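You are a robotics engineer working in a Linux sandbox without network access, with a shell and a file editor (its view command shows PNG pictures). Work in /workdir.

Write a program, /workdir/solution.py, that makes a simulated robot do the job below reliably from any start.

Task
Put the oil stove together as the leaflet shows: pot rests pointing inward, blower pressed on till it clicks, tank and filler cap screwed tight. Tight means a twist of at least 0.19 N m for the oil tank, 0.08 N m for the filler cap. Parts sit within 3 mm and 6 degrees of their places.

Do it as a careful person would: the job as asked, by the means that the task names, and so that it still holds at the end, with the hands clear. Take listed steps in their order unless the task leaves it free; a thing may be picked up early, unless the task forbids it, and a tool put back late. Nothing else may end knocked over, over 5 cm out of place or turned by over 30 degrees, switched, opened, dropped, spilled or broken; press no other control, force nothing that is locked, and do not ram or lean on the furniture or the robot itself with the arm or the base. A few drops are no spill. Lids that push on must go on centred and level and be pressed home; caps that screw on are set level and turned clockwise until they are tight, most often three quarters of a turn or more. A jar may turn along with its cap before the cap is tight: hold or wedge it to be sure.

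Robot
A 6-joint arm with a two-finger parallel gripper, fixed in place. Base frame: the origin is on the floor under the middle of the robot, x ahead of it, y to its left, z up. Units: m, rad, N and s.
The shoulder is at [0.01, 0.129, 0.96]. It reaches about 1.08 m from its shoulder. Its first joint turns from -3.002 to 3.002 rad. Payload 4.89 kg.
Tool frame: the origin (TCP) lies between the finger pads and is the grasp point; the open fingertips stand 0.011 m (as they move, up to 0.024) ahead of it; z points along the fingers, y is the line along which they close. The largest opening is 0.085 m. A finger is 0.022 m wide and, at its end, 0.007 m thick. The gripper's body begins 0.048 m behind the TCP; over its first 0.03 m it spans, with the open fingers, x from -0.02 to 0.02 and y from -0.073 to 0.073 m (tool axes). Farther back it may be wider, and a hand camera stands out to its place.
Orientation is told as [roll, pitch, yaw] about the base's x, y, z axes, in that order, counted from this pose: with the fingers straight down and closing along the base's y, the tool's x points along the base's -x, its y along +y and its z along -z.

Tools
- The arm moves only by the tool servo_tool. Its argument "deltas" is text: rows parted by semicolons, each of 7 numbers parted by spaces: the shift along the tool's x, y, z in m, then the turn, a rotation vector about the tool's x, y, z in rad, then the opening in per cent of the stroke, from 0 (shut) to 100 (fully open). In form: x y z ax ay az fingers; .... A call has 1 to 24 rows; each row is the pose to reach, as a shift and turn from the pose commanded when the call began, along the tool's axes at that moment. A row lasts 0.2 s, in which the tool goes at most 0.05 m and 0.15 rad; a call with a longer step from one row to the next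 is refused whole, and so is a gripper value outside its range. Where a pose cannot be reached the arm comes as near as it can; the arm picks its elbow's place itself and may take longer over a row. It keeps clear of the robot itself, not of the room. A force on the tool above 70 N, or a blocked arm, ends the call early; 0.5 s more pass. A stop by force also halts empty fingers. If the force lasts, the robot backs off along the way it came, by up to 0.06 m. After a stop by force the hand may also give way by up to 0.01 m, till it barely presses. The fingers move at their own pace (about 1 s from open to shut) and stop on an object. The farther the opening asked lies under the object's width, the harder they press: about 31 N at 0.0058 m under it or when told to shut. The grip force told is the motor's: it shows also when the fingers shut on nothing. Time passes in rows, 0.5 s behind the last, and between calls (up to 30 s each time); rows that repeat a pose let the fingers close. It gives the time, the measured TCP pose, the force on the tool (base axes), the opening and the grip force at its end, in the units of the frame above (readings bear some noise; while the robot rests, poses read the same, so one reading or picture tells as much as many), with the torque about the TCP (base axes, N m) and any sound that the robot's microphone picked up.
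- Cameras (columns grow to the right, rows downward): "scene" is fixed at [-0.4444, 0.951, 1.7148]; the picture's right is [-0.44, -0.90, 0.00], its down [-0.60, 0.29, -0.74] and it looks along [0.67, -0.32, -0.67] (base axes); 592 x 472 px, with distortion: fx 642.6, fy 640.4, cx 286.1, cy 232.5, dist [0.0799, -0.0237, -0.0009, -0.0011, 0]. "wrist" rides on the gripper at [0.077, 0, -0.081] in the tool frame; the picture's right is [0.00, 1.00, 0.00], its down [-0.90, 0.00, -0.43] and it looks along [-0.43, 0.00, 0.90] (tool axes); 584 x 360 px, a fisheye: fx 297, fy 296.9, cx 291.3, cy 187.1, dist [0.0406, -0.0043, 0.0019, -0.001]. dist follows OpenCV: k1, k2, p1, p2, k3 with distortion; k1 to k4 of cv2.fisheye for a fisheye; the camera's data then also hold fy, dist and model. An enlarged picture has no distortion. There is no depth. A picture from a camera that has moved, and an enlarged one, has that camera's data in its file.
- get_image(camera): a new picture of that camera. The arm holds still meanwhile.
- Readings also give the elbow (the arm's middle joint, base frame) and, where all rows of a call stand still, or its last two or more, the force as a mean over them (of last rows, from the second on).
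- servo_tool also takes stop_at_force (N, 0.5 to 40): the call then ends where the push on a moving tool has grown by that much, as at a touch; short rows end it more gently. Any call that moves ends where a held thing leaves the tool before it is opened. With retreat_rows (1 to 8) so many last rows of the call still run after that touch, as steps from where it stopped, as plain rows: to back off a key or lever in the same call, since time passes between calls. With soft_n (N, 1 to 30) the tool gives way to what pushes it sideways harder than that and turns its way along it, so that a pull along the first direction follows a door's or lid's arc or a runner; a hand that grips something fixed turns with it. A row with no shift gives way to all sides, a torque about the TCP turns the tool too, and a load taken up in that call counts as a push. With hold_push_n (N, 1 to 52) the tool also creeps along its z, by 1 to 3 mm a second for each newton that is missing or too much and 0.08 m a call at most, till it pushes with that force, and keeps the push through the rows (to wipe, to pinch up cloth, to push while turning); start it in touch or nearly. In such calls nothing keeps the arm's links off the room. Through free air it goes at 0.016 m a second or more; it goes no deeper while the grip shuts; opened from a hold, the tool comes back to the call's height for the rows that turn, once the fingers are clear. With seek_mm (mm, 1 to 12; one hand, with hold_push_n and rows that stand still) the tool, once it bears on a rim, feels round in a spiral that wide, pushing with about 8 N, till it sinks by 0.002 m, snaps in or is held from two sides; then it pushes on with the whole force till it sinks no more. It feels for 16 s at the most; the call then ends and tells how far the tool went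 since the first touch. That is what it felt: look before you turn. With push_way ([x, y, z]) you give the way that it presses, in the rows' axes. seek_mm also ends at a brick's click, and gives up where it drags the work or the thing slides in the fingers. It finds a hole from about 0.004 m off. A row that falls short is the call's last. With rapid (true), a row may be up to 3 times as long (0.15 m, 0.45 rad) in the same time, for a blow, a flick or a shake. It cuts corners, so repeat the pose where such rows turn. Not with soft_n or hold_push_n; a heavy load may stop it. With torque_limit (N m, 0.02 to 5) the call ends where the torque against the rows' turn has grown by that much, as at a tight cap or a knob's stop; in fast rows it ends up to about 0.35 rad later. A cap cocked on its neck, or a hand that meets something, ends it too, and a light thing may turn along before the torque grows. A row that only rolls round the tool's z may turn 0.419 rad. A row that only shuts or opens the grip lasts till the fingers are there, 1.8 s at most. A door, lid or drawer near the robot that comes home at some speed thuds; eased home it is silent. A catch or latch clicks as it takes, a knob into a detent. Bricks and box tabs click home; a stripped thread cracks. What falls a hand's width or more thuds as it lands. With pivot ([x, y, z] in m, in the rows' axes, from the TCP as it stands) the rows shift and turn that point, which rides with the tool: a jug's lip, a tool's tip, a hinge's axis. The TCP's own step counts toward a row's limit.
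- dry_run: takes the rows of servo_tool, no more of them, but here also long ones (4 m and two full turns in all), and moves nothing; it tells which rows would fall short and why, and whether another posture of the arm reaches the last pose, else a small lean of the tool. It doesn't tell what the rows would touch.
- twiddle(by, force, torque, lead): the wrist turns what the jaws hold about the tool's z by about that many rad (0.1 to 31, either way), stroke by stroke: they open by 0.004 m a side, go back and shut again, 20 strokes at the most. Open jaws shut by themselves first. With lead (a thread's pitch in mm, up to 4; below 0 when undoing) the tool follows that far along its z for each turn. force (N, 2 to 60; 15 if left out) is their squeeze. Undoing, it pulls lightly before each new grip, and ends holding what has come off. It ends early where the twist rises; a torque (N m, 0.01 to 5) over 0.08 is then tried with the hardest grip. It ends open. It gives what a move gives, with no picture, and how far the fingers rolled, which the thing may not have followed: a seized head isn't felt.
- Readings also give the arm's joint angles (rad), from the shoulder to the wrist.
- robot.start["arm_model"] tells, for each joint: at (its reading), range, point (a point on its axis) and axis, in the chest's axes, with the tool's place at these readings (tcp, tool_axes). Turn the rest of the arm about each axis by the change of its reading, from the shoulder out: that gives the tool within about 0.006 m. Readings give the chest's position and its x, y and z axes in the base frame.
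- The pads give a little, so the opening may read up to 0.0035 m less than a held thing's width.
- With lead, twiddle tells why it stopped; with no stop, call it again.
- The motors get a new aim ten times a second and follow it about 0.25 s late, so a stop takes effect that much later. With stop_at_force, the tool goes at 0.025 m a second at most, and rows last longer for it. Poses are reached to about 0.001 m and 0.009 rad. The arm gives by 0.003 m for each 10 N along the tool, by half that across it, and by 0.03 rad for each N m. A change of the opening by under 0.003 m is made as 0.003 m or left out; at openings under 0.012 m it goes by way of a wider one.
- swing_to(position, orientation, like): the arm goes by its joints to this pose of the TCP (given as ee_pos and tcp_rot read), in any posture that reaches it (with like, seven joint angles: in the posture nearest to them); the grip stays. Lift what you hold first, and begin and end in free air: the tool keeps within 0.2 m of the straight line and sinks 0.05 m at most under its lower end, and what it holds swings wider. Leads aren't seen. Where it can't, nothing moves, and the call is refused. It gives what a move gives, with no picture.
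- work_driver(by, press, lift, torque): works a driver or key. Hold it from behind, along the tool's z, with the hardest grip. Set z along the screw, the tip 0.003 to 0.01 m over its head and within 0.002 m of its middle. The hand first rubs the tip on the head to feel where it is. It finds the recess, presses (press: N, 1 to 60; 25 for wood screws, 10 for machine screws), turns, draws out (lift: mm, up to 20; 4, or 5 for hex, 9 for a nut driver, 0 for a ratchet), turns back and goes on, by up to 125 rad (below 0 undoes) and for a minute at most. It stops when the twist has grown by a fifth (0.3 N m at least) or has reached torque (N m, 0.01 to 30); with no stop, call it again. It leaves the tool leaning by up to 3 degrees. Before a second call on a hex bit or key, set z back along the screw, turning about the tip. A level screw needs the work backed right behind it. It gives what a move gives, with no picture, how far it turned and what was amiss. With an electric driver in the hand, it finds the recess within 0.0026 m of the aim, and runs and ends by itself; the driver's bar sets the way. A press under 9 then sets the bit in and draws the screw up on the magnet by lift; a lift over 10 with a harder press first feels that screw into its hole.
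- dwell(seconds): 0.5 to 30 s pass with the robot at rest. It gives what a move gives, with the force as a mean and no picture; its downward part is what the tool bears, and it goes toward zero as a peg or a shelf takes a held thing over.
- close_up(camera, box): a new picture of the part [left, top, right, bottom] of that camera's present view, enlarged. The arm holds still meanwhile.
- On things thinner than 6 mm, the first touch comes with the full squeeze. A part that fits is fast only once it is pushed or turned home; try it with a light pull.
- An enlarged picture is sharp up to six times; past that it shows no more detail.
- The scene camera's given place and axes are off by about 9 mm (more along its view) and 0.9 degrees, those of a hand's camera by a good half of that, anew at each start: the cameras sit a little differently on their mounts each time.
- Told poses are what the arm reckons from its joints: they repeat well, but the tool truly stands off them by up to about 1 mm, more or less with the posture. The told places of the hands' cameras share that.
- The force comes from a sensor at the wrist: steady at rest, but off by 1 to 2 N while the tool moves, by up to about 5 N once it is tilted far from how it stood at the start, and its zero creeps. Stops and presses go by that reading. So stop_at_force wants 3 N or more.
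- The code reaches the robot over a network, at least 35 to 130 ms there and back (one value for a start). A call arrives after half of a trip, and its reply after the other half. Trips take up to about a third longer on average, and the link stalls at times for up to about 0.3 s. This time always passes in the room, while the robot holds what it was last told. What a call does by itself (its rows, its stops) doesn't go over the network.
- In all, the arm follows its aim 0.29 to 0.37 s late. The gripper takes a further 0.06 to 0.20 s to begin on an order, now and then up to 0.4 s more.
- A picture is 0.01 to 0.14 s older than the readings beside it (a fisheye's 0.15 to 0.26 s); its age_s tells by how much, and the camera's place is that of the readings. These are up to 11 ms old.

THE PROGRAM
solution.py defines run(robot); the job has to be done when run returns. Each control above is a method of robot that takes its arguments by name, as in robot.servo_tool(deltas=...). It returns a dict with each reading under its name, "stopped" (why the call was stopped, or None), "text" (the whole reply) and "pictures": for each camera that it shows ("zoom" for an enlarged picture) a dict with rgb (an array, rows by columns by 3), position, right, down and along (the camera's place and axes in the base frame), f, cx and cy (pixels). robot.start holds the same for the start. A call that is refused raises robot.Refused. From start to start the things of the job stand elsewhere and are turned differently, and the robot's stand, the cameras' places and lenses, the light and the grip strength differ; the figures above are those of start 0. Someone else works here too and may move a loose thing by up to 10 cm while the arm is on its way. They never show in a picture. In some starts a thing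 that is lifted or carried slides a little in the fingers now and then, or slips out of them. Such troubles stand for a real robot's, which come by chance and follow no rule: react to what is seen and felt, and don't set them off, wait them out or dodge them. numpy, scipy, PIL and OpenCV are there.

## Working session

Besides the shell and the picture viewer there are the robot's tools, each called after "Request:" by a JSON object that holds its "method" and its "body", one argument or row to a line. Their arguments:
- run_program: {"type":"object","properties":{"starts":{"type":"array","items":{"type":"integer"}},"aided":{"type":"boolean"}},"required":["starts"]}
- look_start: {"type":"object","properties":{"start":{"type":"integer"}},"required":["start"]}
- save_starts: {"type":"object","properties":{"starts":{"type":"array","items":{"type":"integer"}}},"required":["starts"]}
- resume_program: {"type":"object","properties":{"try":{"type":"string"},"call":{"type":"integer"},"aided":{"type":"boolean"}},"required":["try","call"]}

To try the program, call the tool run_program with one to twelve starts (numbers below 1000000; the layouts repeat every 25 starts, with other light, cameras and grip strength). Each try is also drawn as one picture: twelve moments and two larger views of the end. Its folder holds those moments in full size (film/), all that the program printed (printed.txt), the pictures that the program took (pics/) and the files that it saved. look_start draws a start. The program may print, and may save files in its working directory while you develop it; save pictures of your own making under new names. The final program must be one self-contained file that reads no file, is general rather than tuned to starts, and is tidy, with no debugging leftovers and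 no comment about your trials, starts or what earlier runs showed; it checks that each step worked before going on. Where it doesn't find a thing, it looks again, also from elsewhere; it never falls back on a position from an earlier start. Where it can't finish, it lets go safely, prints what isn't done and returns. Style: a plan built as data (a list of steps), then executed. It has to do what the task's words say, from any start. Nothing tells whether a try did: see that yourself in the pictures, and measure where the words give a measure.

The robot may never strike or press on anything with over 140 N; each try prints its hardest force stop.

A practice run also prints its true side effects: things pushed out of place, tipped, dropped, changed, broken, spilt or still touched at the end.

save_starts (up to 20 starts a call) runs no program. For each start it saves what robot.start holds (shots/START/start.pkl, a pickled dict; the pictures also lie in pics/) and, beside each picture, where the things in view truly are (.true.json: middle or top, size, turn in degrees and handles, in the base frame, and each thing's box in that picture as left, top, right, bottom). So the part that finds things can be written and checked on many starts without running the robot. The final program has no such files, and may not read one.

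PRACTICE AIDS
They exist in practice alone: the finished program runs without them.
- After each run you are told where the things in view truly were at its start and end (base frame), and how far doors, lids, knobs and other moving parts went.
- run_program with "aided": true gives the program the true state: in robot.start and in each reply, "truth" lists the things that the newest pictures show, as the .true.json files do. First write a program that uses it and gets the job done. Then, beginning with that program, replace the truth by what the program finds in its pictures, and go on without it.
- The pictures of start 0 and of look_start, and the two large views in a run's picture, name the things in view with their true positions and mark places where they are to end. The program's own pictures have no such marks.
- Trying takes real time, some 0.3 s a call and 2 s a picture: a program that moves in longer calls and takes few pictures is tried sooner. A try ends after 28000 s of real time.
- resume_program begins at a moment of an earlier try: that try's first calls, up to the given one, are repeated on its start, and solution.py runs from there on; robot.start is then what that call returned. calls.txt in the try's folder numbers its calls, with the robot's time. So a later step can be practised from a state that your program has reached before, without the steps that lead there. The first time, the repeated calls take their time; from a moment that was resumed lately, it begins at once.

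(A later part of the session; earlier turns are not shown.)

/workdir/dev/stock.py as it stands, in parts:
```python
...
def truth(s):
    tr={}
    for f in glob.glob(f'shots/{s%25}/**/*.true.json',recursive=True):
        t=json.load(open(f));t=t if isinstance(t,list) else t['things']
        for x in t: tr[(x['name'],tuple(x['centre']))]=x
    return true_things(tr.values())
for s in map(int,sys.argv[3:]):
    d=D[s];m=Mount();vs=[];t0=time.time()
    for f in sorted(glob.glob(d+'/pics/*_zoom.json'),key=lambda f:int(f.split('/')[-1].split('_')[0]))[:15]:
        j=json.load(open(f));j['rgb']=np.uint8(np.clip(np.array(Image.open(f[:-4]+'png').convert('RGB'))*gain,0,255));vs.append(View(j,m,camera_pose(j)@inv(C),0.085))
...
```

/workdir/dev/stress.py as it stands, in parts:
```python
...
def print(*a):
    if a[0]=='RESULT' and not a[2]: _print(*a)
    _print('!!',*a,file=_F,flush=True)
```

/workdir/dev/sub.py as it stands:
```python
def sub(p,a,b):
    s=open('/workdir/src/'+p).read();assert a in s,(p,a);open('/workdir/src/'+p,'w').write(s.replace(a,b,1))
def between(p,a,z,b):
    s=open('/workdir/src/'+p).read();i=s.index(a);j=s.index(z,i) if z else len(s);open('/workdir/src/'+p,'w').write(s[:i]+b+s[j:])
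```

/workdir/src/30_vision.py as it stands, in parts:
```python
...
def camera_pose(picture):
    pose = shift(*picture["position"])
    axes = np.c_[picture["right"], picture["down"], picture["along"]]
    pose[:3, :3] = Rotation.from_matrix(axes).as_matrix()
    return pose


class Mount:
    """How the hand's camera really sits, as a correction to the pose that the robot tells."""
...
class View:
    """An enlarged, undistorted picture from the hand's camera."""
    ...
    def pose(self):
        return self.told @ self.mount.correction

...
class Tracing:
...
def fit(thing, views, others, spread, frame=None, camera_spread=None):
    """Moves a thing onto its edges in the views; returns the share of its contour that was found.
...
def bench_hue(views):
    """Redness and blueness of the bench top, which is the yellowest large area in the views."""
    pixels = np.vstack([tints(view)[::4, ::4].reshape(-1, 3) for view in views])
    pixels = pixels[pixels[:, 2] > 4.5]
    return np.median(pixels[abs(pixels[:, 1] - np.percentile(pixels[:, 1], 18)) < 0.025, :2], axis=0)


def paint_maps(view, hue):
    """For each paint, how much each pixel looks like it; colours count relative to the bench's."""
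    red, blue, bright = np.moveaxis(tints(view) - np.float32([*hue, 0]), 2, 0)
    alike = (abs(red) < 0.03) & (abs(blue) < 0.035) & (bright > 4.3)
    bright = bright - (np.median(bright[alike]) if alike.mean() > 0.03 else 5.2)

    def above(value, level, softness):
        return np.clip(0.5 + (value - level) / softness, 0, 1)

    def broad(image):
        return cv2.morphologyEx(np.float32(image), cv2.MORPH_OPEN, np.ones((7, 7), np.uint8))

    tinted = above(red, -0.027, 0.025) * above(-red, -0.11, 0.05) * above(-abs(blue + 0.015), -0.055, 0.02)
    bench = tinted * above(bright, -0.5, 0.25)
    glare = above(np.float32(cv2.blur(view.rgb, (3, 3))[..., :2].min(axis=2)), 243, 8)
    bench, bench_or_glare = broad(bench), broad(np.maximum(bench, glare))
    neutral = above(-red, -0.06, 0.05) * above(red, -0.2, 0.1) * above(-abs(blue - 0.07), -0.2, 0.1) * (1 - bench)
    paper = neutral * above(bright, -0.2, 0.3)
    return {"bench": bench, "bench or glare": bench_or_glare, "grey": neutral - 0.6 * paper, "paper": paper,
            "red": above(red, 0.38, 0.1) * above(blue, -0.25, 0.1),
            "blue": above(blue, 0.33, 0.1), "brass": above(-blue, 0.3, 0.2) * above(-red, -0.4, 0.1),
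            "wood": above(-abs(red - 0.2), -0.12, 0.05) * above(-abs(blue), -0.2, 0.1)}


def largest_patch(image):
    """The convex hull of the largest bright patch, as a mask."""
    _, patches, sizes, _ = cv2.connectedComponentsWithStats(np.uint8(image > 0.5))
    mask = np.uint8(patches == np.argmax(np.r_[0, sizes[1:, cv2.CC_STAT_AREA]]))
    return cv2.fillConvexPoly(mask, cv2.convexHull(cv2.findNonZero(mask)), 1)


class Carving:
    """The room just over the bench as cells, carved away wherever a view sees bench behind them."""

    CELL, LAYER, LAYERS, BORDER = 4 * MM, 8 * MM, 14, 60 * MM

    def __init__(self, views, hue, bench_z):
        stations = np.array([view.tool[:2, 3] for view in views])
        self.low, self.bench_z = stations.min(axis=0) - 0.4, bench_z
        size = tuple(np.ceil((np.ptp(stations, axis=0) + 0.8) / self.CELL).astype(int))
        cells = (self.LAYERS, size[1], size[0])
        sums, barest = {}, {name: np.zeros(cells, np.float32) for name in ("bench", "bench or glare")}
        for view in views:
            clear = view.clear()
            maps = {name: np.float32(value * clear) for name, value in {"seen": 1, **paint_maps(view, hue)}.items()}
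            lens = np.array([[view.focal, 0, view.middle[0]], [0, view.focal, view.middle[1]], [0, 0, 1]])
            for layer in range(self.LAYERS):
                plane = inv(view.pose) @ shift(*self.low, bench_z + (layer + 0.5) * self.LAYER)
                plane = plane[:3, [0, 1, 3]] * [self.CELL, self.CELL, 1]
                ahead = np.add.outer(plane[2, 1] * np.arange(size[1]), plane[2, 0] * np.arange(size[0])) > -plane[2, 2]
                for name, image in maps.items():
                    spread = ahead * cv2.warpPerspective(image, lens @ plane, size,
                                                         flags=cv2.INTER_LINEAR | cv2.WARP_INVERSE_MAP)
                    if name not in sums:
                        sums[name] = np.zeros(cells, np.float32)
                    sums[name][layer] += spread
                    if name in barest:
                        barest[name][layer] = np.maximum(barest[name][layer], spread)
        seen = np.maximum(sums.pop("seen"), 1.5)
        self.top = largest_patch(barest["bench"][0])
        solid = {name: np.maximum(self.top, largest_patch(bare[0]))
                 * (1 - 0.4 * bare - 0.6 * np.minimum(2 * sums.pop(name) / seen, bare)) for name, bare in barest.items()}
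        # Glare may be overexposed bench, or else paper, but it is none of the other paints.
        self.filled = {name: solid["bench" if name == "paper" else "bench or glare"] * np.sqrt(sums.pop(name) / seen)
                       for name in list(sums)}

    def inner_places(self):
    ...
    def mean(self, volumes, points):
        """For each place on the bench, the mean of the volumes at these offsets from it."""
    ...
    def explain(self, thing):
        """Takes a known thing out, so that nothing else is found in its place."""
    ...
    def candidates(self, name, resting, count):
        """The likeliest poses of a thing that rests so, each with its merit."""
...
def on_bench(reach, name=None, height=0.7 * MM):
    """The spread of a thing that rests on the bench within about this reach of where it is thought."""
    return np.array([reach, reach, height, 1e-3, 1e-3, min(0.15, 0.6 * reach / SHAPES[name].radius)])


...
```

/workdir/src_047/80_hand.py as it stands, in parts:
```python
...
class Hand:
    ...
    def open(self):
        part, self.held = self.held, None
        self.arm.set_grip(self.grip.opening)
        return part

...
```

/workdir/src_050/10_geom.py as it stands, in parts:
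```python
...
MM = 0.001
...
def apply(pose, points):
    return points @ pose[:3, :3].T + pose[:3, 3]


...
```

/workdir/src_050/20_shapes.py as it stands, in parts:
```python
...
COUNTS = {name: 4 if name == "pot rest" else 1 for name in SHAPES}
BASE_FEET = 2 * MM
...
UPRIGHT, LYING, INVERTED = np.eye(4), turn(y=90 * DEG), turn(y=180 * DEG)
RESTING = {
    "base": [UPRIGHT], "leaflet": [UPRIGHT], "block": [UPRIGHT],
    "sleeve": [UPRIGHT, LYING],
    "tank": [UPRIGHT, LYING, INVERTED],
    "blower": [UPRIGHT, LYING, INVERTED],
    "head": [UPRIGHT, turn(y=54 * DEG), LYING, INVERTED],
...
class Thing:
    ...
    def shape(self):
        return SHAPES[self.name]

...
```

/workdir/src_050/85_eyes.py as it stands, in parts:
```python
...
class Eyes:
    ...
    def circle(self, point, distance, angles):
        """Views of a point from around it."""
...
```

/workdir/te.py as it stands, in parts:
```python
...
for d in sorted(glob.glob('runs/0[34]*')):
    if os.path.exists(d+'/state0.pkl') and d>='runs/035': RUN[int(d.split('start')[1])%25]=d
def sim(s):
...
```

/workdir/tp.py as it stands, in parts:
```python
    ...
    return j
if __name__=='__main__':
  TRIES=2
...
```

```bash
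cd /workdir && cat > dev/ranks.py <<'E'
# offline: rank of each true thing among the carving's candidates.  usage: ranks.py srcdir gain starts...
import sys,os
src=open('/workdir/dev/stock.py').read();exec(src[:src.index('for s in map')])
def load(s,gain):
    m=Mount();vs=[]
    for f in sorted(glob.glob(D[s]+'/pics/*_zoom.json'),key=lambda f:int(f.split('/')[-1].split('_')[0]))[:15]:
        j=json.load(open(f));j['rgb']=np.uint8(np.clip(np.array(Image.open(f[:-4]+'png').convert('RGB'))*gain,0,255));vs.append(View(j,m,camera_pose(j)@inv(C),0.085))
    p=f'/tmp/cal{s}.pkl'
    if os.path.exists(D[s]+'/state0.pkl'): S=pickle.load(open(D[s]+'/state0.pkl','rb'));m.correction=S['mount'];return vs,[Thing(t[0],t[1]) for t in S['things']],S['z']
    T=truth(s);base=[t for t in T if t.name=='base'][0]
    if not os.path.exists(p):
        for reach in 5*MM,5*MM,3*MM,3*MM: fit(base,vs,[],on_bench(reach,'base',4*MM),camera_spread=[4*MM]*3+[0.008]*3)
        pickle.dump((m.correction,base.pose),open(p,'wb'))
    m.correction,base.pose=pickle.load(open(p,'rb'));return vs,T,base.pose[2,3]-BASE_FEET
if __name__=='__main__':
  for s in map(int,sys.argv[3:]):
    vs,T,z=load(s,gain);c=Carving(vs,bench_hue(vs[:9]),z);out=[]
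    for n in dict.fromkeys(['base',*COUNTS]):
        ts=[t for t in T if t.name==n]
        if not ts: continue
        r=min(RESTING[n],key=lambda r:abs(r[2,2]-ts[0].pose[2,2]))
        cs=c.candidates(n,r,20)
        for t in ts:
            k=[i for i,(me,p) in enumerate(cs) if norm((apply(p,t.shape.hub)-apply(t.pose,t.shape.hub))[:2])<.025]
            out.append('%s%s'%(n[:2],'%d/%.0f'%(k[0],100*cs[k[0]][0]) if k else 'XX'))
        for t in ts: c.explain(t)
    print(s,gain,' '.join(out),flush=True)
E
grep -n "^COUNTS" -A3 src/*.py
L="168 160 130 123 82 80 91 98 120 138"; (timeout 560 python dev/ranks.py src_050 1 $L > /tmp/s_a.txt 2>&1 & sleep 25; timeout 530 python dev/ranks.py src 1 $L > /tmp/s_b.txt 2>&1; wait); paste -d'\n' /tmp/s_a.txt /tmp/s_b.txt
```

```text
src/20_shapes.py:165:COUNTS = {name: 4 if name == "pot rest" else 1 for name in SHAPES}
src/20_shapes.py-166-BASE_FEET = 2 * MM
src/20_shapes.py-167-
src/20_shapes.py-168-# The ways in which a thing can rest on the bench, as turns from upright.
168 1.0 ba0/68 sl0/38 ta0/78 bl0/76 he0/82 po0/54 po2/47 poXX po1/52 ri0/64 ca0/87
168 1.0 ba0/70 sl0/41 ta0/77 bl0/76 he0/58 po2/58 po3/54 po1/59 po0/60 ri0/64 ca0/88
160 1.0 ba0/71 bl0/89 sl0/42 ta0/81 bl0/69 he0/81 po1/56 po3/49 po0/69 po2/50 ri0/47 ca0/82
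160 1.0 ba0/71 bl0/89 sl0/42 ta0/81 bl0/69 he0/81 po1/57 po4/50 po0/69 po3/50 ri0/47 ca0/82
130 1.0 ba0/77 le0/72 bl0/83 sl0/41 ta0/78 bl0/73 he0/74 po0/64 po1/63 po2/59 po3/51 ri0/47 ca0/83
130 1.0 ba0/78 le0/72 bl0/84 sl0/41 ta0/78 bl0/73 he0/74 po0/67 po1/66 po2/60 po9/53 ri0/47 ca0/83
123 1.0 ba0/77 le0/73 bl0/88 sl0/56 ta0/84 bl0/79 he0/82 po1/62 po0/62 po2/59 po3/59 ri0/62 ca0/89
123 1.0 ba0/76 le0/73 bl0/88 sl0/56 ta0/84 bl0/79 he0/82 po1/62 po0/62 po2/59 po3/59 ri0/62 ca0/89
82 1.0 ba0/72 le0/68 bl0/87 sl0/50 ta0/78 bl0/78 he0/82 po0/68 po2/61 po3/59 po1/67 ri0/59 ca0/81
82 1.0 ba0/72 le0/68 bl0/87 sl0/50 ta0/78 bl0/78 he0/77 po0/70 po3/61 po2/61 po1/67 ri0/60 ca0/88
80 1.0 ba0/80 le0/71 bl0/82 sl0/48 ta0/80 bl0/73 he0/81 po2/63 po1/65 po0/69 po3/60 ri0/48 ca0/89
80 1.0 ba0/80 le0/71 bl0/82 sl0/48 ta0/80 bl0/73 he0/81 po2/63 po1/65 po0/69 po3/60 ri0/48 ca0/89
91 1.0 ba0/76 le0/73 bl0/85 sl0/51 ta0/81 bl0/80 he0/81 po0/65 po1/62 po2/59 po3/49 ri0/39 ca0/88
91 1.0 ba0/76 le0/73 bl0/84 sl0/51 ta0/81 bl0/80 he0/64 po0/65 po1/62 po3/59 po2/61 ri1/39 ca0/88
98 1.0 ba0/77 le0/73 bl0/87 sl0/46 ta0/83 bl0/78 he0/81 po1/64 po3/58 po0/68 po2/60 ri0/56 ca0/82
98 1.0 ba0/77 le0/73 bl0/87 sl0/46 ta0/83 bl0/78 he0/81 po1/64 po3/58 po0/68 po2/60 ri0/56 ca0/82
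120 1.0 ba0/80 le0/71 bl0/86 sl0/45 ta0/80 bl0/78 he0/78 po3/57 po0/68 po1/68 po2/59 ri0/55 ca0/91
120 1.0 ba0/78 le0/71 bl0/86 sl0/45 ta0/80 bl0/78 he0/69 po2/60 po1/68 po0/68 po3/59 ri0/55 ca0/91
138 1.0 ba0/75 le0/67 bl0/84 sl0/51 ta0/79 bl0/67 he0/79 po2/61 po0/65 po3/61 po1/63 ri0/62 ca0/87
138 1.0 ba0/75 le0/67 bl0/84 sl0/51 ta0/79 bl0/67 he0/76 po2/62 po0/65 po3/61 po1/63 ri0/62 ca0/87
```

```bash
cd /workdir && cat > /tmp/v.py <<'E'
import sys
exec(open('/workdir/dev/ranks.py').read().split("if __name__=='__main__'")[0])
ims=[]
for a in sys.argv[3:]:
    s,g=a.split('x');vs,T,z=load(int(s),float(g));c=Carving(vs,bench_hue(vs[:9]),z)
    for t in T:
        if t.name not in('pot rest','riser','cap'): c.explain(t)
    im=cv2.cvtColor(np.uint8(np.clip(c.filled['grey'][4]*255,0,255)),cv2.COLOR_GRAY2BGR)
    cv2.drawContours(im,cv2.findContours(c.top,0,2)[0],-1,(0,200,0))
    for i,(me,p) in enumerate(c.candidates('pot rest',UPRIGHT,10)):
        x,y=np.int32((p[:2,3]-c.low)/c.CELL);cv2.circle(im,(int(x),int(y)),8,(0,0,255))
    ims.append(cv2.resize(im[::-1],(420,420)))
cv2.imwrite('/tmp/m.png',np.hstack(ims))
E
python /tmp/v.py src 1 130x1 168x1 168x1.1 160x1.15
```

```text
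(no output)
```

View /tmp/m.png

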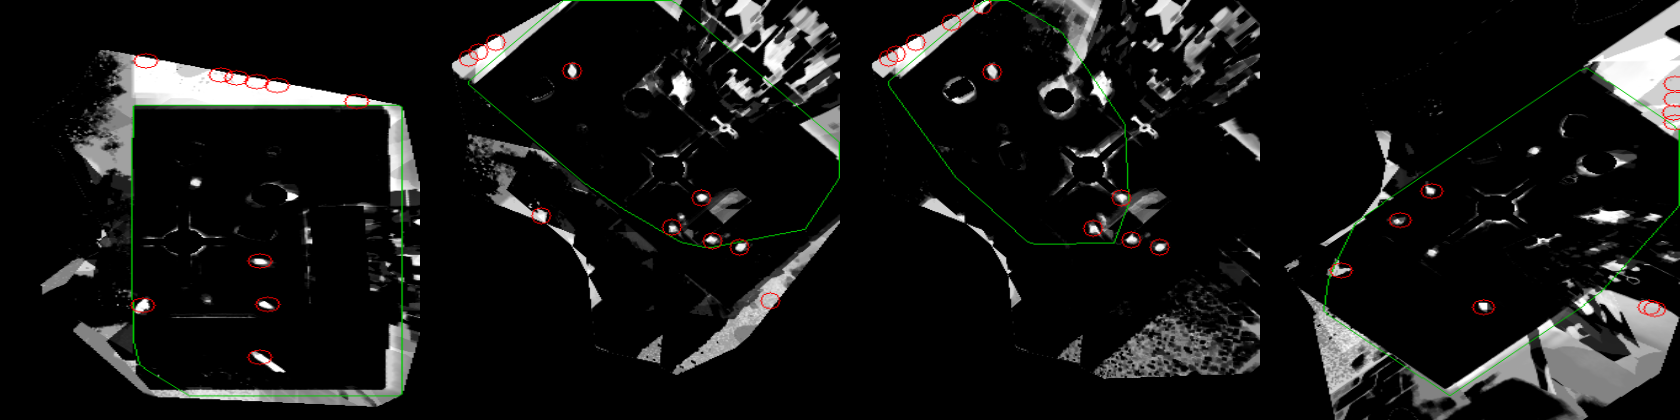

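```bash
cd /workdir && cat > /tmp/p13.py <<'E'
from sub import *
sub('30_vision.py','''    glare = above(np.float32(cv2.blur(view.rgb, (3, 3))[..., :2].min(axis=2)), 243, 8)
''','''    glare = above(cv2.blur(np.float32(view.rgb), (3, 3)), np.array([243, 243, 195]), 8).min(axis=2)
''')
between('30_vision.py','def largest_patch','class Carving','''def largest_patch(image):
    _, patches, sizes, _ = cv2.connectedComponentsWithStats(np.uint8(image > 0.5))
    return np.uint8(patches == np.argmax(np.r_[0, sizes[1:, cv2.CC_STAT_AREA]]))


''')
between('30_vision.py','        self.top = largest_patch','        # Glare may','''        self.top = largest_patch(barest["bench"][0])
        cv2.fillConvexPoly(self.top, cv2.convexHull(cv2.findNonZero(self.top)), 1)
        disc, solid = cv2.getStructuringElement(cv2.MORPH_ELLIPSE, (25, 25)), {}
        for name, bare in barest.items():
            region = self.top | cv2.morphologyEx(largest_patch(bare[0]), cv2.MORPH_CLOSE, disc)
            solid[name] = region * (1 - 0.4 * bare - 0.6 * np.minimum(2 * sums.pop(name) / seen, bare))
''')
E
PYTHONPATH=dev:$PYTHONPATH python /tmp/p13.py; (python /tmp/v.py src 1 130x1 168x1 168x1.1 160x1.15 & L="168 160 130 123 82 80 91 98 120 138"; timeout 530 python dev/ranks.py src 1 $L > /tmp/s_b.txt 2>&1; wait); cat /tmp/s_b.txt
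```

```text
168 1.0 ba0/70 sl0/41 ta0/77 bl0/76 he0/81 po2/58 po3/54 po1/58 po0/60 ri0/64 ca0/88
160 1.0 ba0/71 bl0/89 sl0/42 ta0/81 bl0/69 he0/81 po1/57 po4/50 po0/69 po3/50 ri0/47 ca0/82
130 1.0 ba0/78 le0/72 bl0/84 sl0/41 ta0/78 bl0/73 he0/74 po0/67 po1/66 po2/60 po3/53 ri0/47 ca0/83
123 1.0 ba0/76 le0/73 bl0/88 sl0/56 ta0/84 bl0/79 he0/82 po1/62 po0/62 po2/59 po3/59 ri0/62 ca0/89
82 1.0 ba0/72 le0/68 bl0/87 sl0/50 ta0/78 bl0/78 he0/78 po0/70 po3/61 po2/61 po1/67 ri0/60 ca0/88
80 1.0 ba0/80 le0/71 bl0/82 sl0/48 ta0/80 bl0/73 he0/81 po2/63 po1/65 po0/69 po3/60 ri0/48 ca0/89
91 1.0 ba0/76 le0/73 bl0/84 sl0/51 ta0/81 bl0/80 he0/81 po0/65 po1/62 po3/59 po2/61 ri0/39 ca0/88
98 1.0 ba0/77 le0/73 bl0/87 sl0/46 ta0/83 bl0/78 he0/81 po1/64 po3/58 po0/68 po2/60 ri0/56 ca0/82
120 1.0 ba0/78 le0/71 bl0/86 sl0/45 ta0/80 bl0/78 he0/78 po2/60 po1/68 po0/68 po3/59 ri0/55 ca0/91
138 1.0 ba0/75 le0/67 bl0/84 sl0/51 ta0/79 bl0/67 he0/79 po2/62 po0/65 po3/61 po1/63 ri0/62 ca0/87
```

View /tmp/m.png

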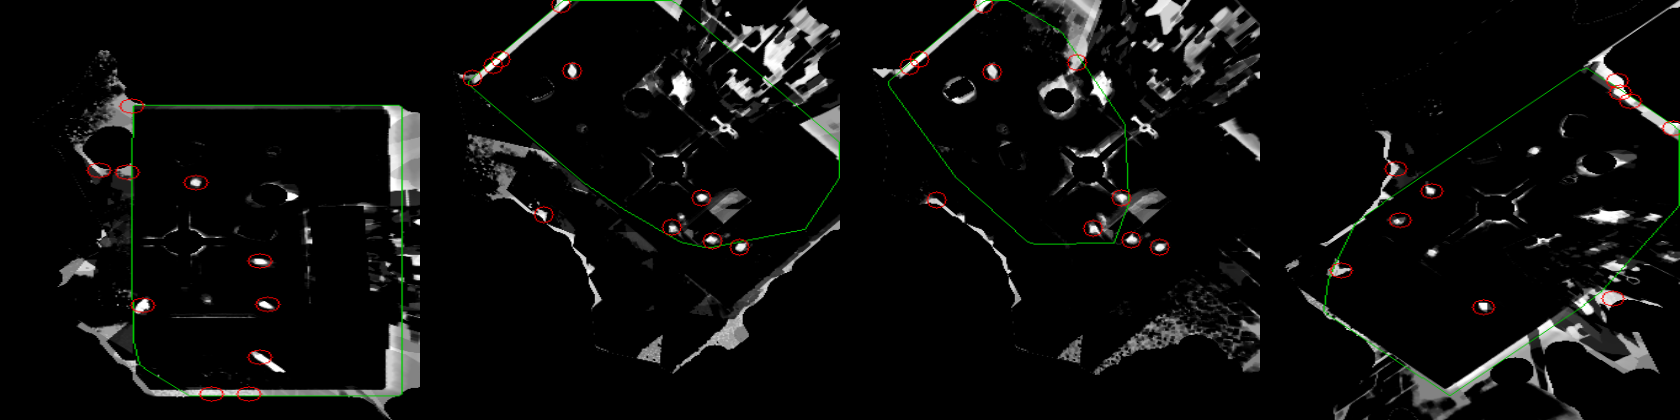

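```bash
cd /workdir && for v in src_050 src; do (timeout 560 sh -c "python dev/ranks.py $v 1.18 130 123 82 80 91 98; python dev/ranks.py $v 1.06 168; python dev/ranks.py $v 1 100 101 102 104 105 108 109 111 112" > /tmp/s_$v.txt 2>&1 &) ; done; sleep 420; paste -d'\n' /tmp/s_src_050.txt /tmp/s_src.txt
```

```text
130 1.18 ba0/73 le0/65 bl0/69 sl5/32 ta0/76 bl0/70 he0/75 po0/64 po1/55 po3/50 po2/51 ri1/40 ca0/73
130 1.18 ba0/74 le0/65 bl0/84 sl0/32 ta0/77 bl0/73 he0/74 po0/68 po1/64 po2/58 po4/51 ri1/42 ca0/81
123 1.18 ba0/77 le0/73 bl0/87 sl0/55 ta0/84 bl0/79 he0/82 po0/61 po3/55 po1/60 po2/59 ri0/62 ca0/79
123 1.18 ba0/76 le0/73 bl0/88 sl0/55 ta0/84 bl0/79 he0/82 po2/63 po1/63 po3/59 po4/59 ri0/62 ca0/91
82 1.18 ba0/71 le0/69 bl0/80 sl0/36 ta0/76 bl0/76 he0/83 po6/46 po1/58 po2/56 po0/60 ri0/48 ca0/50
82 1.18 ba0/71 le0/69 bl0/87 sl0/37 ta0/78 bl0/76 he0/76 po0/67 po3/59 po2/62 po1/64 ri0/53 ca0/88
80 1.18 ba0/80 le0/72 bl0/82 sl0/46 ta0/81 bl0/73 he0/81 po3/55 po1/64 po0/68 po2/60 ri0/47 ca0/91
80 1.18 ba0/80 le0/72 bl0/83 sl0/46 ta0/81 bl0/73 he0/81 po2/61 po1/65 po0/68 po3/60 ri0/47 ca0/89
91 1.18 ba0/77 le0/72 bl0/83 sl0/50 ta0/81 bl0/80 he0/78 po0/61 po1/58 po2/55 po3/53 ri0/36 ca0/81
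91 1.18 ba0/77 le0/72 bl0/85 sl0/50 ta0/81 bl0/80 he0/77 po0/67 po1/63 po3/58 po2/59 ri3/36 ca0/87
98 1.18 ba0/77 le0/74 bl0/87 sl0/45 ta0/83 bl0/78 he0/80 po2/58 po1/59 po3/57 po0/59 ri0/55 ca0/60
98 1.18 ba0/76 le0/74 bl0/87 sl0/45 ta0/82 bl0/78 he0/80 po1/65 po3/57 po0/66 po2/59 ri0/55 ca0/84
168 1.06 ba0/66 sl0/33 ta0/77 bl0/72 he0/84 po0/51 po7/44 poXX poXX ri0/63 ca0/82
168 1.06 ba0/69 sl0/38 ta0/76 bl0/72 he0/82 po2/56 po3/53 po0/62 po1/57 ri0/63 ca0/83
100 1.0 ba0/73 le0/71 bl0/84 sl0/50 ta0/70 bl0/65 he0/79 po0/67 po2/61 po3/59 po1/62 ri1/52 ca0/83
100 1.0 ba0/73 le0/71 bl0/84 sl0/50 ta0/70 bl0/65 he0/79 po0/67 po2/61 po3/59 po1/62 ri1/52 ca0/83
101 1.0 ba0/64 le0/69 bl0/88 sl0/51 ta0/81 bl0/75 he0/83 po0/73 po3/59 po1/63 po2/60 ri0/48 ca0/86
101 1.0 ba0/64 le0/69 bl0/88 sl0/51 ta0/81 bl0/75 he0/83 po0/73 po3/59 po1/63 po2/60 ri0/48 ca0/86
102 1.0 ba0/68 le0/66 bl0/84 sl0/56 ta0/76 bl0/76 he0/81 po0/70 po1/68 po2/67 po3/61 ri1/54 ca0/87
102 1.0 ba0/68 le0/66 bl0/84 sl0/56 ta0/76 bl0/76 he0/81 po0/70 po1/68 po2/67 po3/61 ri1/54 ca0/87
104 1.0 ba0/78 le0/66 bl0/80 sl0/55 ta0/83 bl0/71 he0/78 po0/61 po3/56 po1/60 po2/56 ri0/58 ca0/82
104 1.0 ba0/78 le0/66 bl0/80 sl0/55 ta0/83 bl0/71 he0/78 po0/61 po3/56 po1/60 po2/56 ri0/58 ca0/82
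105 1.0 ba0/76 le0/71 bl0/82 sl0/49 ta0/80 bl0/73 he0/79 po0/72 po2/65 po1/69 po3/61 ri0/58 ca0/90
105 1.0 ba0/76 le0/71 bl0/82 sl0/49 ta0/80 bl0/73 he0/79 po0/72 po2/65 po1/69 po3/61 ri0/58 ca0/90
108 1.0 ba0/72 le0/65 bl0/83 sl0/46 ta0/59 bl0/77 he0/79 po2/64 po1/65 po3/64 po0/65 ri0/58 ca0/88
108 1.0 ba0/72 le0/65 bl0/83 sl0/46 ta0/59 bl0/77 he0/79 po2/64 po1/65 po3/64 po0/65 ri0/58 ca0/88
109 1.0 ba0/79 le0/67 bl0/85 sl0/59 ta0/82 bl0/74 he0/79 po2/62 po1/66 po0/69 po3/60 ri0/59 ca0/82
109 1.0 ba0/79 le0/67 bl0/85 sl0/59 ta0/82 bl0/74 he0/79 po2/62 po1/66 po0/69 po3/60 ri0/59 ca0/82
111 1.0 ba0/74 le0/64 bl0/82 sl0/61 ta0/83 bl0/75 he0/77 po1/65 po2/56 po0/67 ri0/55 ca0/81
111 1.0 ba0/74 le0/64 bl0/82 sl0/61 ta0/83 bl0/75 he0/77 po1/65 po2/56 po0/67 ri0/55 ca0/81
112 1.0 ba0/68 le0/71 bl0/88 sl0/56 ta0/69 bl0/76 he0/79 po0/65 po3/51 po2/61 po1/62 ri0/58 ca0/81
112 1.0 ba0/68 le0/71 bl0/88 sl0/56 ta0/69 bl0/76 he0/79 po0/65 po3/51 po2/61 po1/62 ri0/58 ca0/81
```

```bash
cd /workdir && cat > /tmp/dk.py <<'E'
import pickle,glob,cv2,numpy as np
out=[]
for _,_,d in pickle.load(open('/tmp/gl.pkl','rb')):
    fs=sorted(glob.glob(d+'/pics/*_zoom.png'),key=lambda f:int(f.split('/')[-1].split('_')[0]))
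    out.append((int(np.mean([np.percentile(cv2.imread(f)[...,1],70) for f in fs[2:7]])),d.split('start')[1]))
out.sort();print(out[:10],out[len(out)//2])
E
python /tmp/dk.py; awk '$2>520 && $2<700 {printf "%s:%s:%s ",$1,int($2),substr($4,1,1)}' runs/050_start153/calls.txt
```

```text
[(142, '102'), (160, '128'), (163, '105'), (163, '149'), (163, '93'), (164, '89'), (165, '87'), (168, '94'), (169, '109'), (169, '111')] (188, '122')
266:521:s 267:525:s 268:526:s 269:528:s 270:529:s 271:535:s 272:536:s 273:537:d 274:537:c 275:540:s 276:541:d 277:541:c 278:545:s 279:546:d 280:546:c 281:549:s 282:550:d 283:550:c 284:559:s 285:562:s 286:563:d 287:563:c 288:564:s 289:568:s 290:570:s 291:572:s 292:573:d 293:573:c 294:580:s 295:585:s 296:590:s 297:591:d 298:591:c 299:593:s 300:595:s 301:596:d 302:596:c 303:598:s 304:599:s 305:601:s 306:606:s 307:607:s 308:609:s 309:614:s 310:615:s 311:616:s 312:617:s 313:619:s 314:620:s 315:621:s 316:622:s 317:623:s 318:625:s 319:626:s 320:627:s 321:628:s 322:629:s 323:630:s 324:631:s 325:633:s 326:634:s 327:635:s 328:636:s 329:637:s 330:638:s 331:639:s 332:641:s 333:642:s 334:643:s 335:644:s 336:645:s 337:646:s 338:647:s 339:649:s 340:650:s 341:651:s 342:652:s 343:653:s 344:654:s 345:655:s 346:657:s 347:658:s 348:659:s 349:660:s 350:661:s 351:662:s 352:663:s 353:664:s 354:666:s 355:668:s 356:670:s 357:671:s 358:678:s 359:682:s 360:684:s 361:689:s 362:693:s 363:694:s 364:695:s 365:696:s 366:698:s 
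```

```bash
cd /workdir && awk '$2>490 && $2<537 {printf "%s:%s:%s ",$1,$2,substr($4,1,1)}' runs/050_start153/calls.txt; echo; (python dev/ranks.py src 0.8 102 128 105 > /tmp/s_a.txt 2>&1 & python dev/ranks.py src 0.65 102 128 105 > /tmp/s_b.txt 2>&1; wait); cat /tmp/s_a.txt /tmp/s_b.txt | cut -c1-200
cat > solution.py <<'E'
def run(robot):
    print(robot.start["text"])
E
```

```text
250:491.2:s 251:494.9:s 252:496.0:d 253:496.1:c 254:499.2:s 255:500.5:d 256:500.6:c 257:503.7:s 258:504.8:d 259:504.9:c 260:508.5:s 261:509.6:d 262:509.7:c 263:513.0:s 264:514.1:d 265:514.2:c 266:521.4:s 267:525.0:s 268:526.1:s 269:528.0:s 270:529.4:s 271:535.0:s 272:536.1:s 
102 0.8 ba0/68 le0/66 bl0/85 sl0/56 ta0/76 bl0/76 he0/81 po0/70 po1/67 po2/67 po3/61 ri1/54 ca0/87
128 0.8 ba0/74 le0/72 bl0/83 sl0/46 ta0/80 bl0/78 he0/83 po2/61 po3/61 po0/66 po1/65 ri0/54 ca0/87
105 0.8 ba0/76 le0/71 bl0/82 sl0/48 ta0/80 bl0/73 he0/79 po0/71 po2/65 po1/68 po3/61 ri0/57 ca0/90
102 0.65 ba0/68 le0/66 bl0/85 sl0/56 ta0/76 bl0/76 he0/81 po0/69 po1/67 po2/67 po3/61 ri1/55 ca0/86
128 0.65 ba0/74 le0/72 bl0/83 sl0/45 ta0/80 bl0/78 he0/82 po2/61 po3/60 po0/66 po1/65 ri0/54 ca0/87
105 0.65 ba0/78 le0/71 bl0/82 sl0/47 ta0/79 bl0/73 he0/79 po0/70 po2/66 po1/68 po3/60 ri0/55 ca0/89
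```

Request:
{"method": "resume_program", "body": {
  "try": "050_start153",
  "call": 267
}}

```text
start 153: the program ran to its end; ended at 525 s after 0 calls; force stops 0; side effects: stove tank is still touched; picture: runs/052_start153/film.png
truly, at the start (base frame, m): stove base middle [0.599, 0.469, 0.791], turned -44.0 degrees; air riser middle [0.398, 0.591, 0.775], turned 0.0 degrees; brass burner head middle [0.324, 0.717, 0.753], turned 23.0 degrees; flame sleeve middle [0.42, 0.855, 0.794], turned 147.0 degrees; pot rest middle [0.738, 0.256, 0.795], turned 133.0 degrees; pot rest middle [0.852, 0.134, 0.795], turned 158.0 degrees; pot rest middle [0.637, 0.206, 0.795], turned -52.0 degrees; pot rest middle [0.956, 0.276, 0.795], turned -138.0 degrees; battery blower middle [0.332, 0.499, 0.767], turned 124.0 degrees; oil tank middle [0.225, 0.677, 0.768], turned -141.0 degrees; filler cap middle [0.864, 0.4, 0.747], turned -146.0 degrees
truly, at the end (base frame, m): stove base middle [0.598, 0.469, 0.791], turned -44.0 degrees; air riser middle [0.599, 0.469, 0.807], turned -22.0 degrees; brass burner head middle [0.599, 0.469, 0.842], turned -2.0 degrees; flame sleeve middle [0.599, 0.469, 0.826], turned 76.0 degrees; pot rest middle [0.554, 0.513, 0.852], turned 136.0 degrees; pot rest middle [0.642, 0.514, 0.852], turned 46.0 degrees; pot rest middle [0.643, 0.425, 0.852], turned -44.0 degrees; pot rest middle [0.555, 0.425, 0.852], turned -134.0 degrees; battery blower middle [0.481, 0.585, 0.813], turned -150.0 degrees; oil tank middle [0.165, 0.673, 0.768], turned -66.0 degrees; filler cap middle [0.864, 0.4, 0.747], turned -146.0 degrees
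clock: 525.0
ee_pos: [0.1668, 0.6321, 0.8103]
tcp_rot: [-0.079, 1.074, -2.537]
ft_force: [-0.3, -0.2, 23.8]
wrist_torque: [1.23, 0.27, 0.1]
opening: 0.0716
grasp_force: 4.1
joint angles: [1.414, 0.897, 0.0, 2.011, 3.854, 2.189, -2.704]
elbow: [0.105, 0.3291, 1.2251]
joints allow a turn about the tool's z of: [5.76, -0.349]
chest position: [-0.0, -0.0005, 0.9599]
chest axes: [[1.0, 0.0, 0.0001], [0.0, 1.0, 0.0006], [-0.0001, -0.0006, 1.0]]
```

Request:
{"method": "resume_program", "body": {
  "try": "050_start153",
  "call": 266
}}

```text
start 153: the program ran to its end; ended at 521 s after 0 calls; force stops 0; side effects: none; picture: runs/053_start153/film.png
truly, at the start (base frame, m): stove base middle [0.599, 0.469, 0.791], turned -44.0 degrees; air riser middle [0.398, 0.591, 0.775], turned 0.0 degrees; brass burner head middle [0.324, 0.717, 0.753], turned 23.0 degrees; flame sleeve middle [0.42, 0.855, 0.794], turned 147.0 degrees; pot rest middle [0.738, 0.256, 0.795], turned 133.0 degrees; pot rest middle [0.852, 0.134, 0.795], turned 158.0 degrees; pot rest middle [0.637, 0.206, 0.795], turned -52.0 degrees; pot rest middle [0.956, 0.276, 0.795], turned -138.0 degrees; battery blower middle [0.332, 0.499, 0.767], turned 124.0 degrees; oil tank middle [0.225, 0.677, 0.768], turned -141.0 degrees; filler cap middle [0.864, 0.4, 0.747], turned -146.0 degrees
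truly, at the end (base frame, m): stove base middle [0.598, 0.469, 0.791], turned -44.0 degrees; air riser middle [0.599, 0.469, 0.807], turned -22.0 degrees; brass burner head middle [0.599, 0.469, 0.842], turned -2.0 degrees; flame sleeve middle [0.599, 0.469, 0.826], turned 76.0 degrees; pot rest middle [0.554, 0.513, 0.852], turned 136.0 degrees; pot rest middle [0.642, 0.514, 0.852], turned 46.0 degrees; pot rest middle [0.643, 0.425, 0.852], turned -44.0 degrees; pot rest middle [0.555, 0.425, 0.852], turned -134.0 degrees; battery blower middle [0.481, 0.585, 0.813], turned -150.0 degrees; oil tank middle [0.165, 0.672, 0.768], turned -66.0 degrees; filler cap middle [0.864, 0.4, 0.747], turned -146.0 degrees
clock: 521.4
ee_pos: [0.2499, 0.6542, 0.9455]
tcp_rot: [-0.775, 0.379, 2.454]
ft_force: [0.2, -1.7, -1.7]
wrist_torque: [0.23, -0.07, 0.16]
opening: 0.0703
grasp_force: 0.1
joint angles: [1.272, 0.508, 0.0, 1.892, 3.089, 2.107, -1.534]
elbow: [0.114, 0.2001, 1.3311]
joints allow a turn about the tool's z of: [4.538, -1.396]
chest position: [0.0001, -0.0, 0.9599]
chest axes: [[1.0, 0.0, 0.0], [0.0, 1.0, 0.0], [0.0, 0.0, 1.0]]
```

View /workdir/runs/052_start153/film.png

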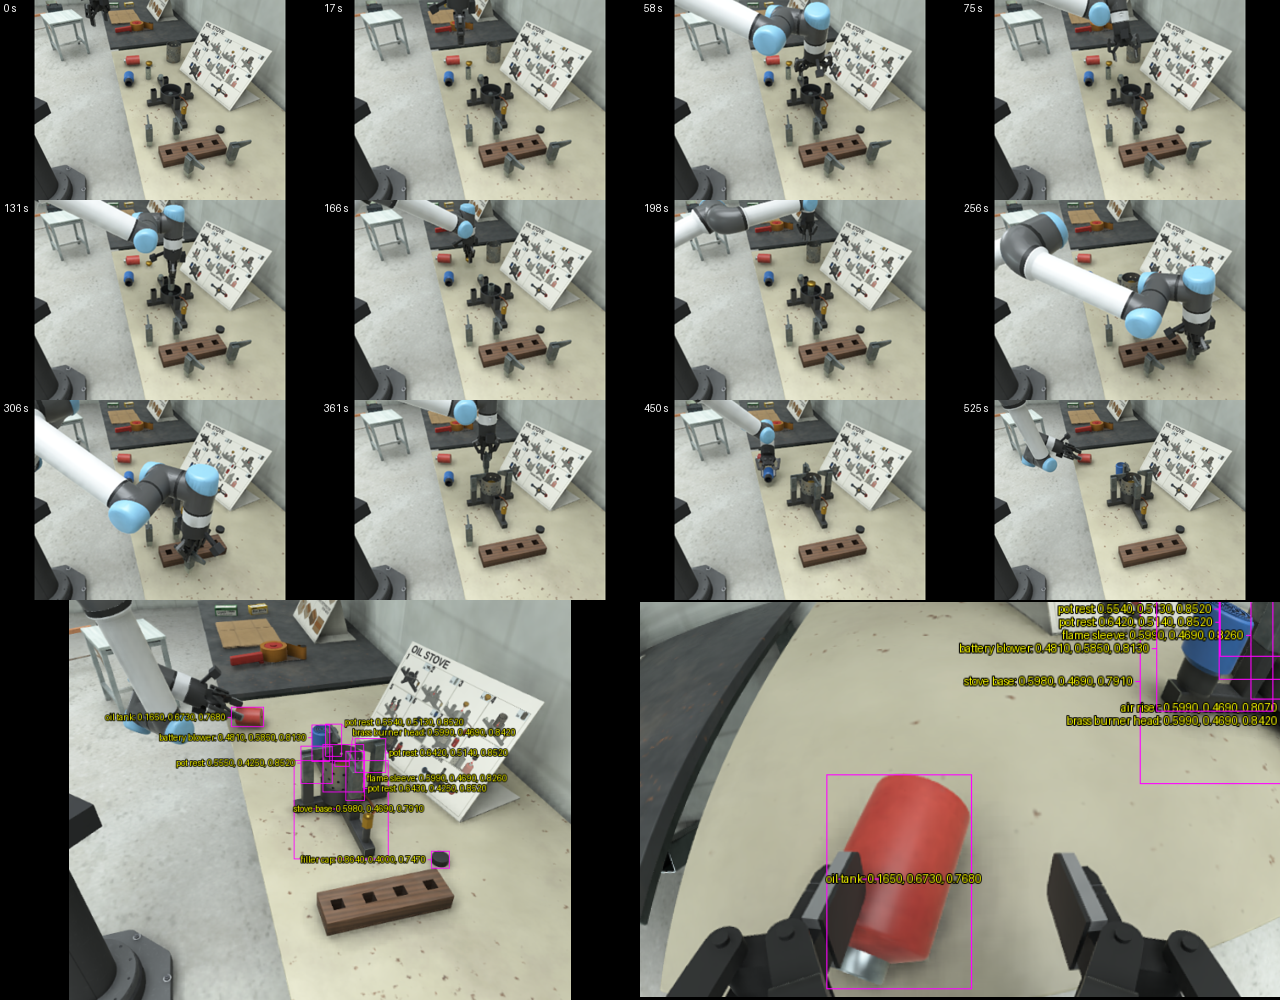

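```bash
cd /workdir && cp final_050.py solution.py && sed -n 1,119p src/60_grasps.py
```

```text
# -------------------------------------------------------------------------------------- grasps

CAMERA = np.array([0.077, 0, -0.081])
SPINS = 24
STEEPEST = 62 * DEG
HOVER = 6 * MM


class Grip:
    """One way to hold a part: the tool's pose in the part's frame, and the width between the pads."""

    def __init__(self, name, tool, width, cost=0.0):
        shape = SHAPES[name]
        self.tool, self.width = tool, width
        self.opening = min(STROKE, width + (0.022 if width < 0.01 else 0.016))
        # How far the fingers draw back to be clear of the part.
        self.back = np.clip(fingertip(width) - apply(inv(tool), shape.corners)[:, 2].min() + 15 * MM, 0.04, 0.09)
        # Whether the camera looks along the part, and sees neither its lean nor what is under it.
        sight = apply(tool, CAMERA) - [0, 0, shape.centre[2]]
        self.blind = abs(sight[2]) > np.cos(22 * DEG) * norm(sight)
        self.cost = cost + 0.3 * self.blind


def grips(name, width, holds, places=(np.eye(4),), cost=0.0):
    """Grips at these (height on the part, depth between the pads), at all leans; early and deep ones cost least."""
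    found, width = [], width * MM
    for (order, (height, bite)), place, degrees in itertools.product(enumerate(holds), places, range(-180, 180, 10)):
        tool = (place @ shift(z=height * MM) @ turn(y=degrees * DEG) @ FINGERS_DOWN
                @ shift(z=bite * MM - fingertip(width)))
        grip = Grip(name, tool, width, cost + 0.08 * order + 0.05 * max(12 - bite, 0))
        poses = np.array([tool @ shift(z=-part * grip.back) for part in np.linspace(0, 1, 6)])
        spheres = spheres_at(poses, np.vstack(hand_spheres(grip.opening))).reshape(-1, 4)
        if np.min(SHAPES[name].distances(spheres[:, :3], spheres[:, 3] + 0.01) - spheres[:, 3]) > 3 * MM:
            found.append(grip)
    return found


BOTH_WAYS = (np.eye(4), turn(z=np.pi))
GRIPS = {
    "riser": grips("riser", 30, [(55, 15), (48, 10), (35, 6), (15, 8)]),
    "head": grips("head", 39.8, [(18.3, 12), (18.3, 8), (18.3, 4)]) + grips("head", 21.2, [(0, 4)], cost=0.8),
    "sleeve": (grips("sleeve", 2.4, [(94, 12)], [way @ shift(y=43.5 * MM) for way in BOTH_WAYS])
               + grips("sleeve", 2.4, [(96, 7)], [way @ shift(y=43.5 * MM) for way in BOTH_WAYS], 0.4)
               + grips("sleeve", 5, [(108, 13)], [way @ shift(y=42.3 * MM) for way in BOTH_WAYS], 0.7)),
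    "pot rest": (grips("pot rest", 24.8, [(85, 15), (85, 8), (62, 6)], BOTH_WAYS)
                 + grips("pot rest", 24.8, [(52, 12), (54, 4)], [turn(z=90 * DEG) @ way for way in BOTH_WAYS], 0.4)
                 + grips("pot rest", 5.8, [(100, 12), (100, 6)], [shift(38 * MM) @ way for way in BOTH_WAYS], 0.8)),
    "blower": grips("blower", 54, [(58, 18), (52, 16), (52, 8), (72, 7), (40, 7)]),
    "tank": grips("tank", 56, [(56, 18), (46, 16), (46, 8), (64, 7), (28, 7), (12, 6)]),
    "cap": grips("cap", 33.8, [(8, 5), (9, 4), (10, 3.5), (7.5, 8), (3, 3)]),
}


def spun(name, pose):
    """All the poses in which a part would look the same as in this one."""
    count = SPINS if is_round(name) else 1
    return np.array([pose @ turn(z=2 * np.pi * i / count) for i in range(count)])


@dataclass
class Move:
    """Taking a part, as it lies in the source pose, with this grip and leaving it in the goal pose."""
    cost: float
    grip: Grip
    source: np.ndarray
    goal: np.ndarray
    final: bool          # the goal is its seat
    stroke: float = 0.0  # how far the grip can turn it there


class Planner:
    """Chooses grips and resting places that the arm can reach without touching anything."""

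    def __init__(self, bench):
        self.bench, self.kinematics = bench, bench.kinematics
        self.mishaps = []  # poses of the tool in which taking a part came to nothing, each with the cost of a repeat

    def costs(self, part, grip, poses, lift):
        """How awkward it is to take or leave the part in each of these poses; infinite if impossible."""
        tools = poses @ grip.tool
        tilts = np.arccos(np.clip(-tools[:, 2, 2], -1, 1))
        costs, usable = np.full(len(tools), np.inf), np.flatnonzero(tilts < STEEPEST)
        if not len(usable):
            return costs
        tools = tools[usable]
        farther = tools.copy()
        farther[:, :2, 3] *= 1.005
        stages = np.array([tools, tools @ shift(z=-grip.back / 3), tools @ shift(z=-grip.back),
                           shift(z=lift) @ tools, farther])
        angles, within = self.kinematics.solve(stages, 0.03)
        angles = angles.reshape(5, -1, 6)
        within = within.reshape(5, -1).all(axis=0) & (np.ptp(angles, axis=0).max(axis=1) < 1)
        if within.any():
            spheres = [self.bench.robot_spheres(stages[stage, within], opening) for stage, opening in (
                (0, grip.opening), (1, grip.opening), (2, grip.opening), (0, grip.width), (3, grip.width))]
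            room = self.bench.room(np.hstack(spheres), self.bench.besides(part))
            cost = tilts[usable[within]] + 0.05 * abs(angles[0, within, 5]) + 0.6 * np.exp(-abs(room) / (4 * MM))
            costs[usable[within]] = np.where(room > 2 * MM, cost, np.inf)
        return costs

    def takes(self, part, pose):
        """For each grip that can take the part from this pose: its cost, and the pose as it meets it."""
        poses, found = spun(part.name, pose), {}
        if part.name in REVERSIBLE and lean(pose) > 0.2:
            poses = np.vstack([poses, end_for_end(part.name, poses)])
        for grip in GRIPS[part.name]:
            tools, costs = poses @ grip.tool, self.costs(part, grip, poses, LIFT) + grip.cost
            for tool, cost in self.mishaps:
                moved, leant = norm((tools - tool)[:, :3, 3], axis=1), norm((tools - tool)[:, :3, 2], axis=1)
                costs += cost * np.exp(-moved / 0.04 - leant) * (tools[:, :3, 1] @ tool[:3, 1]) ** 2
            if np.isfinite(costs.min()):
                found[grip] = costs.min(), poses[np.argmin(costs)]
        return found

    def best_move(self, part, takes, goals, lift, final):
        moves = []
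        for grip, (cost, source) in takes.items():
```

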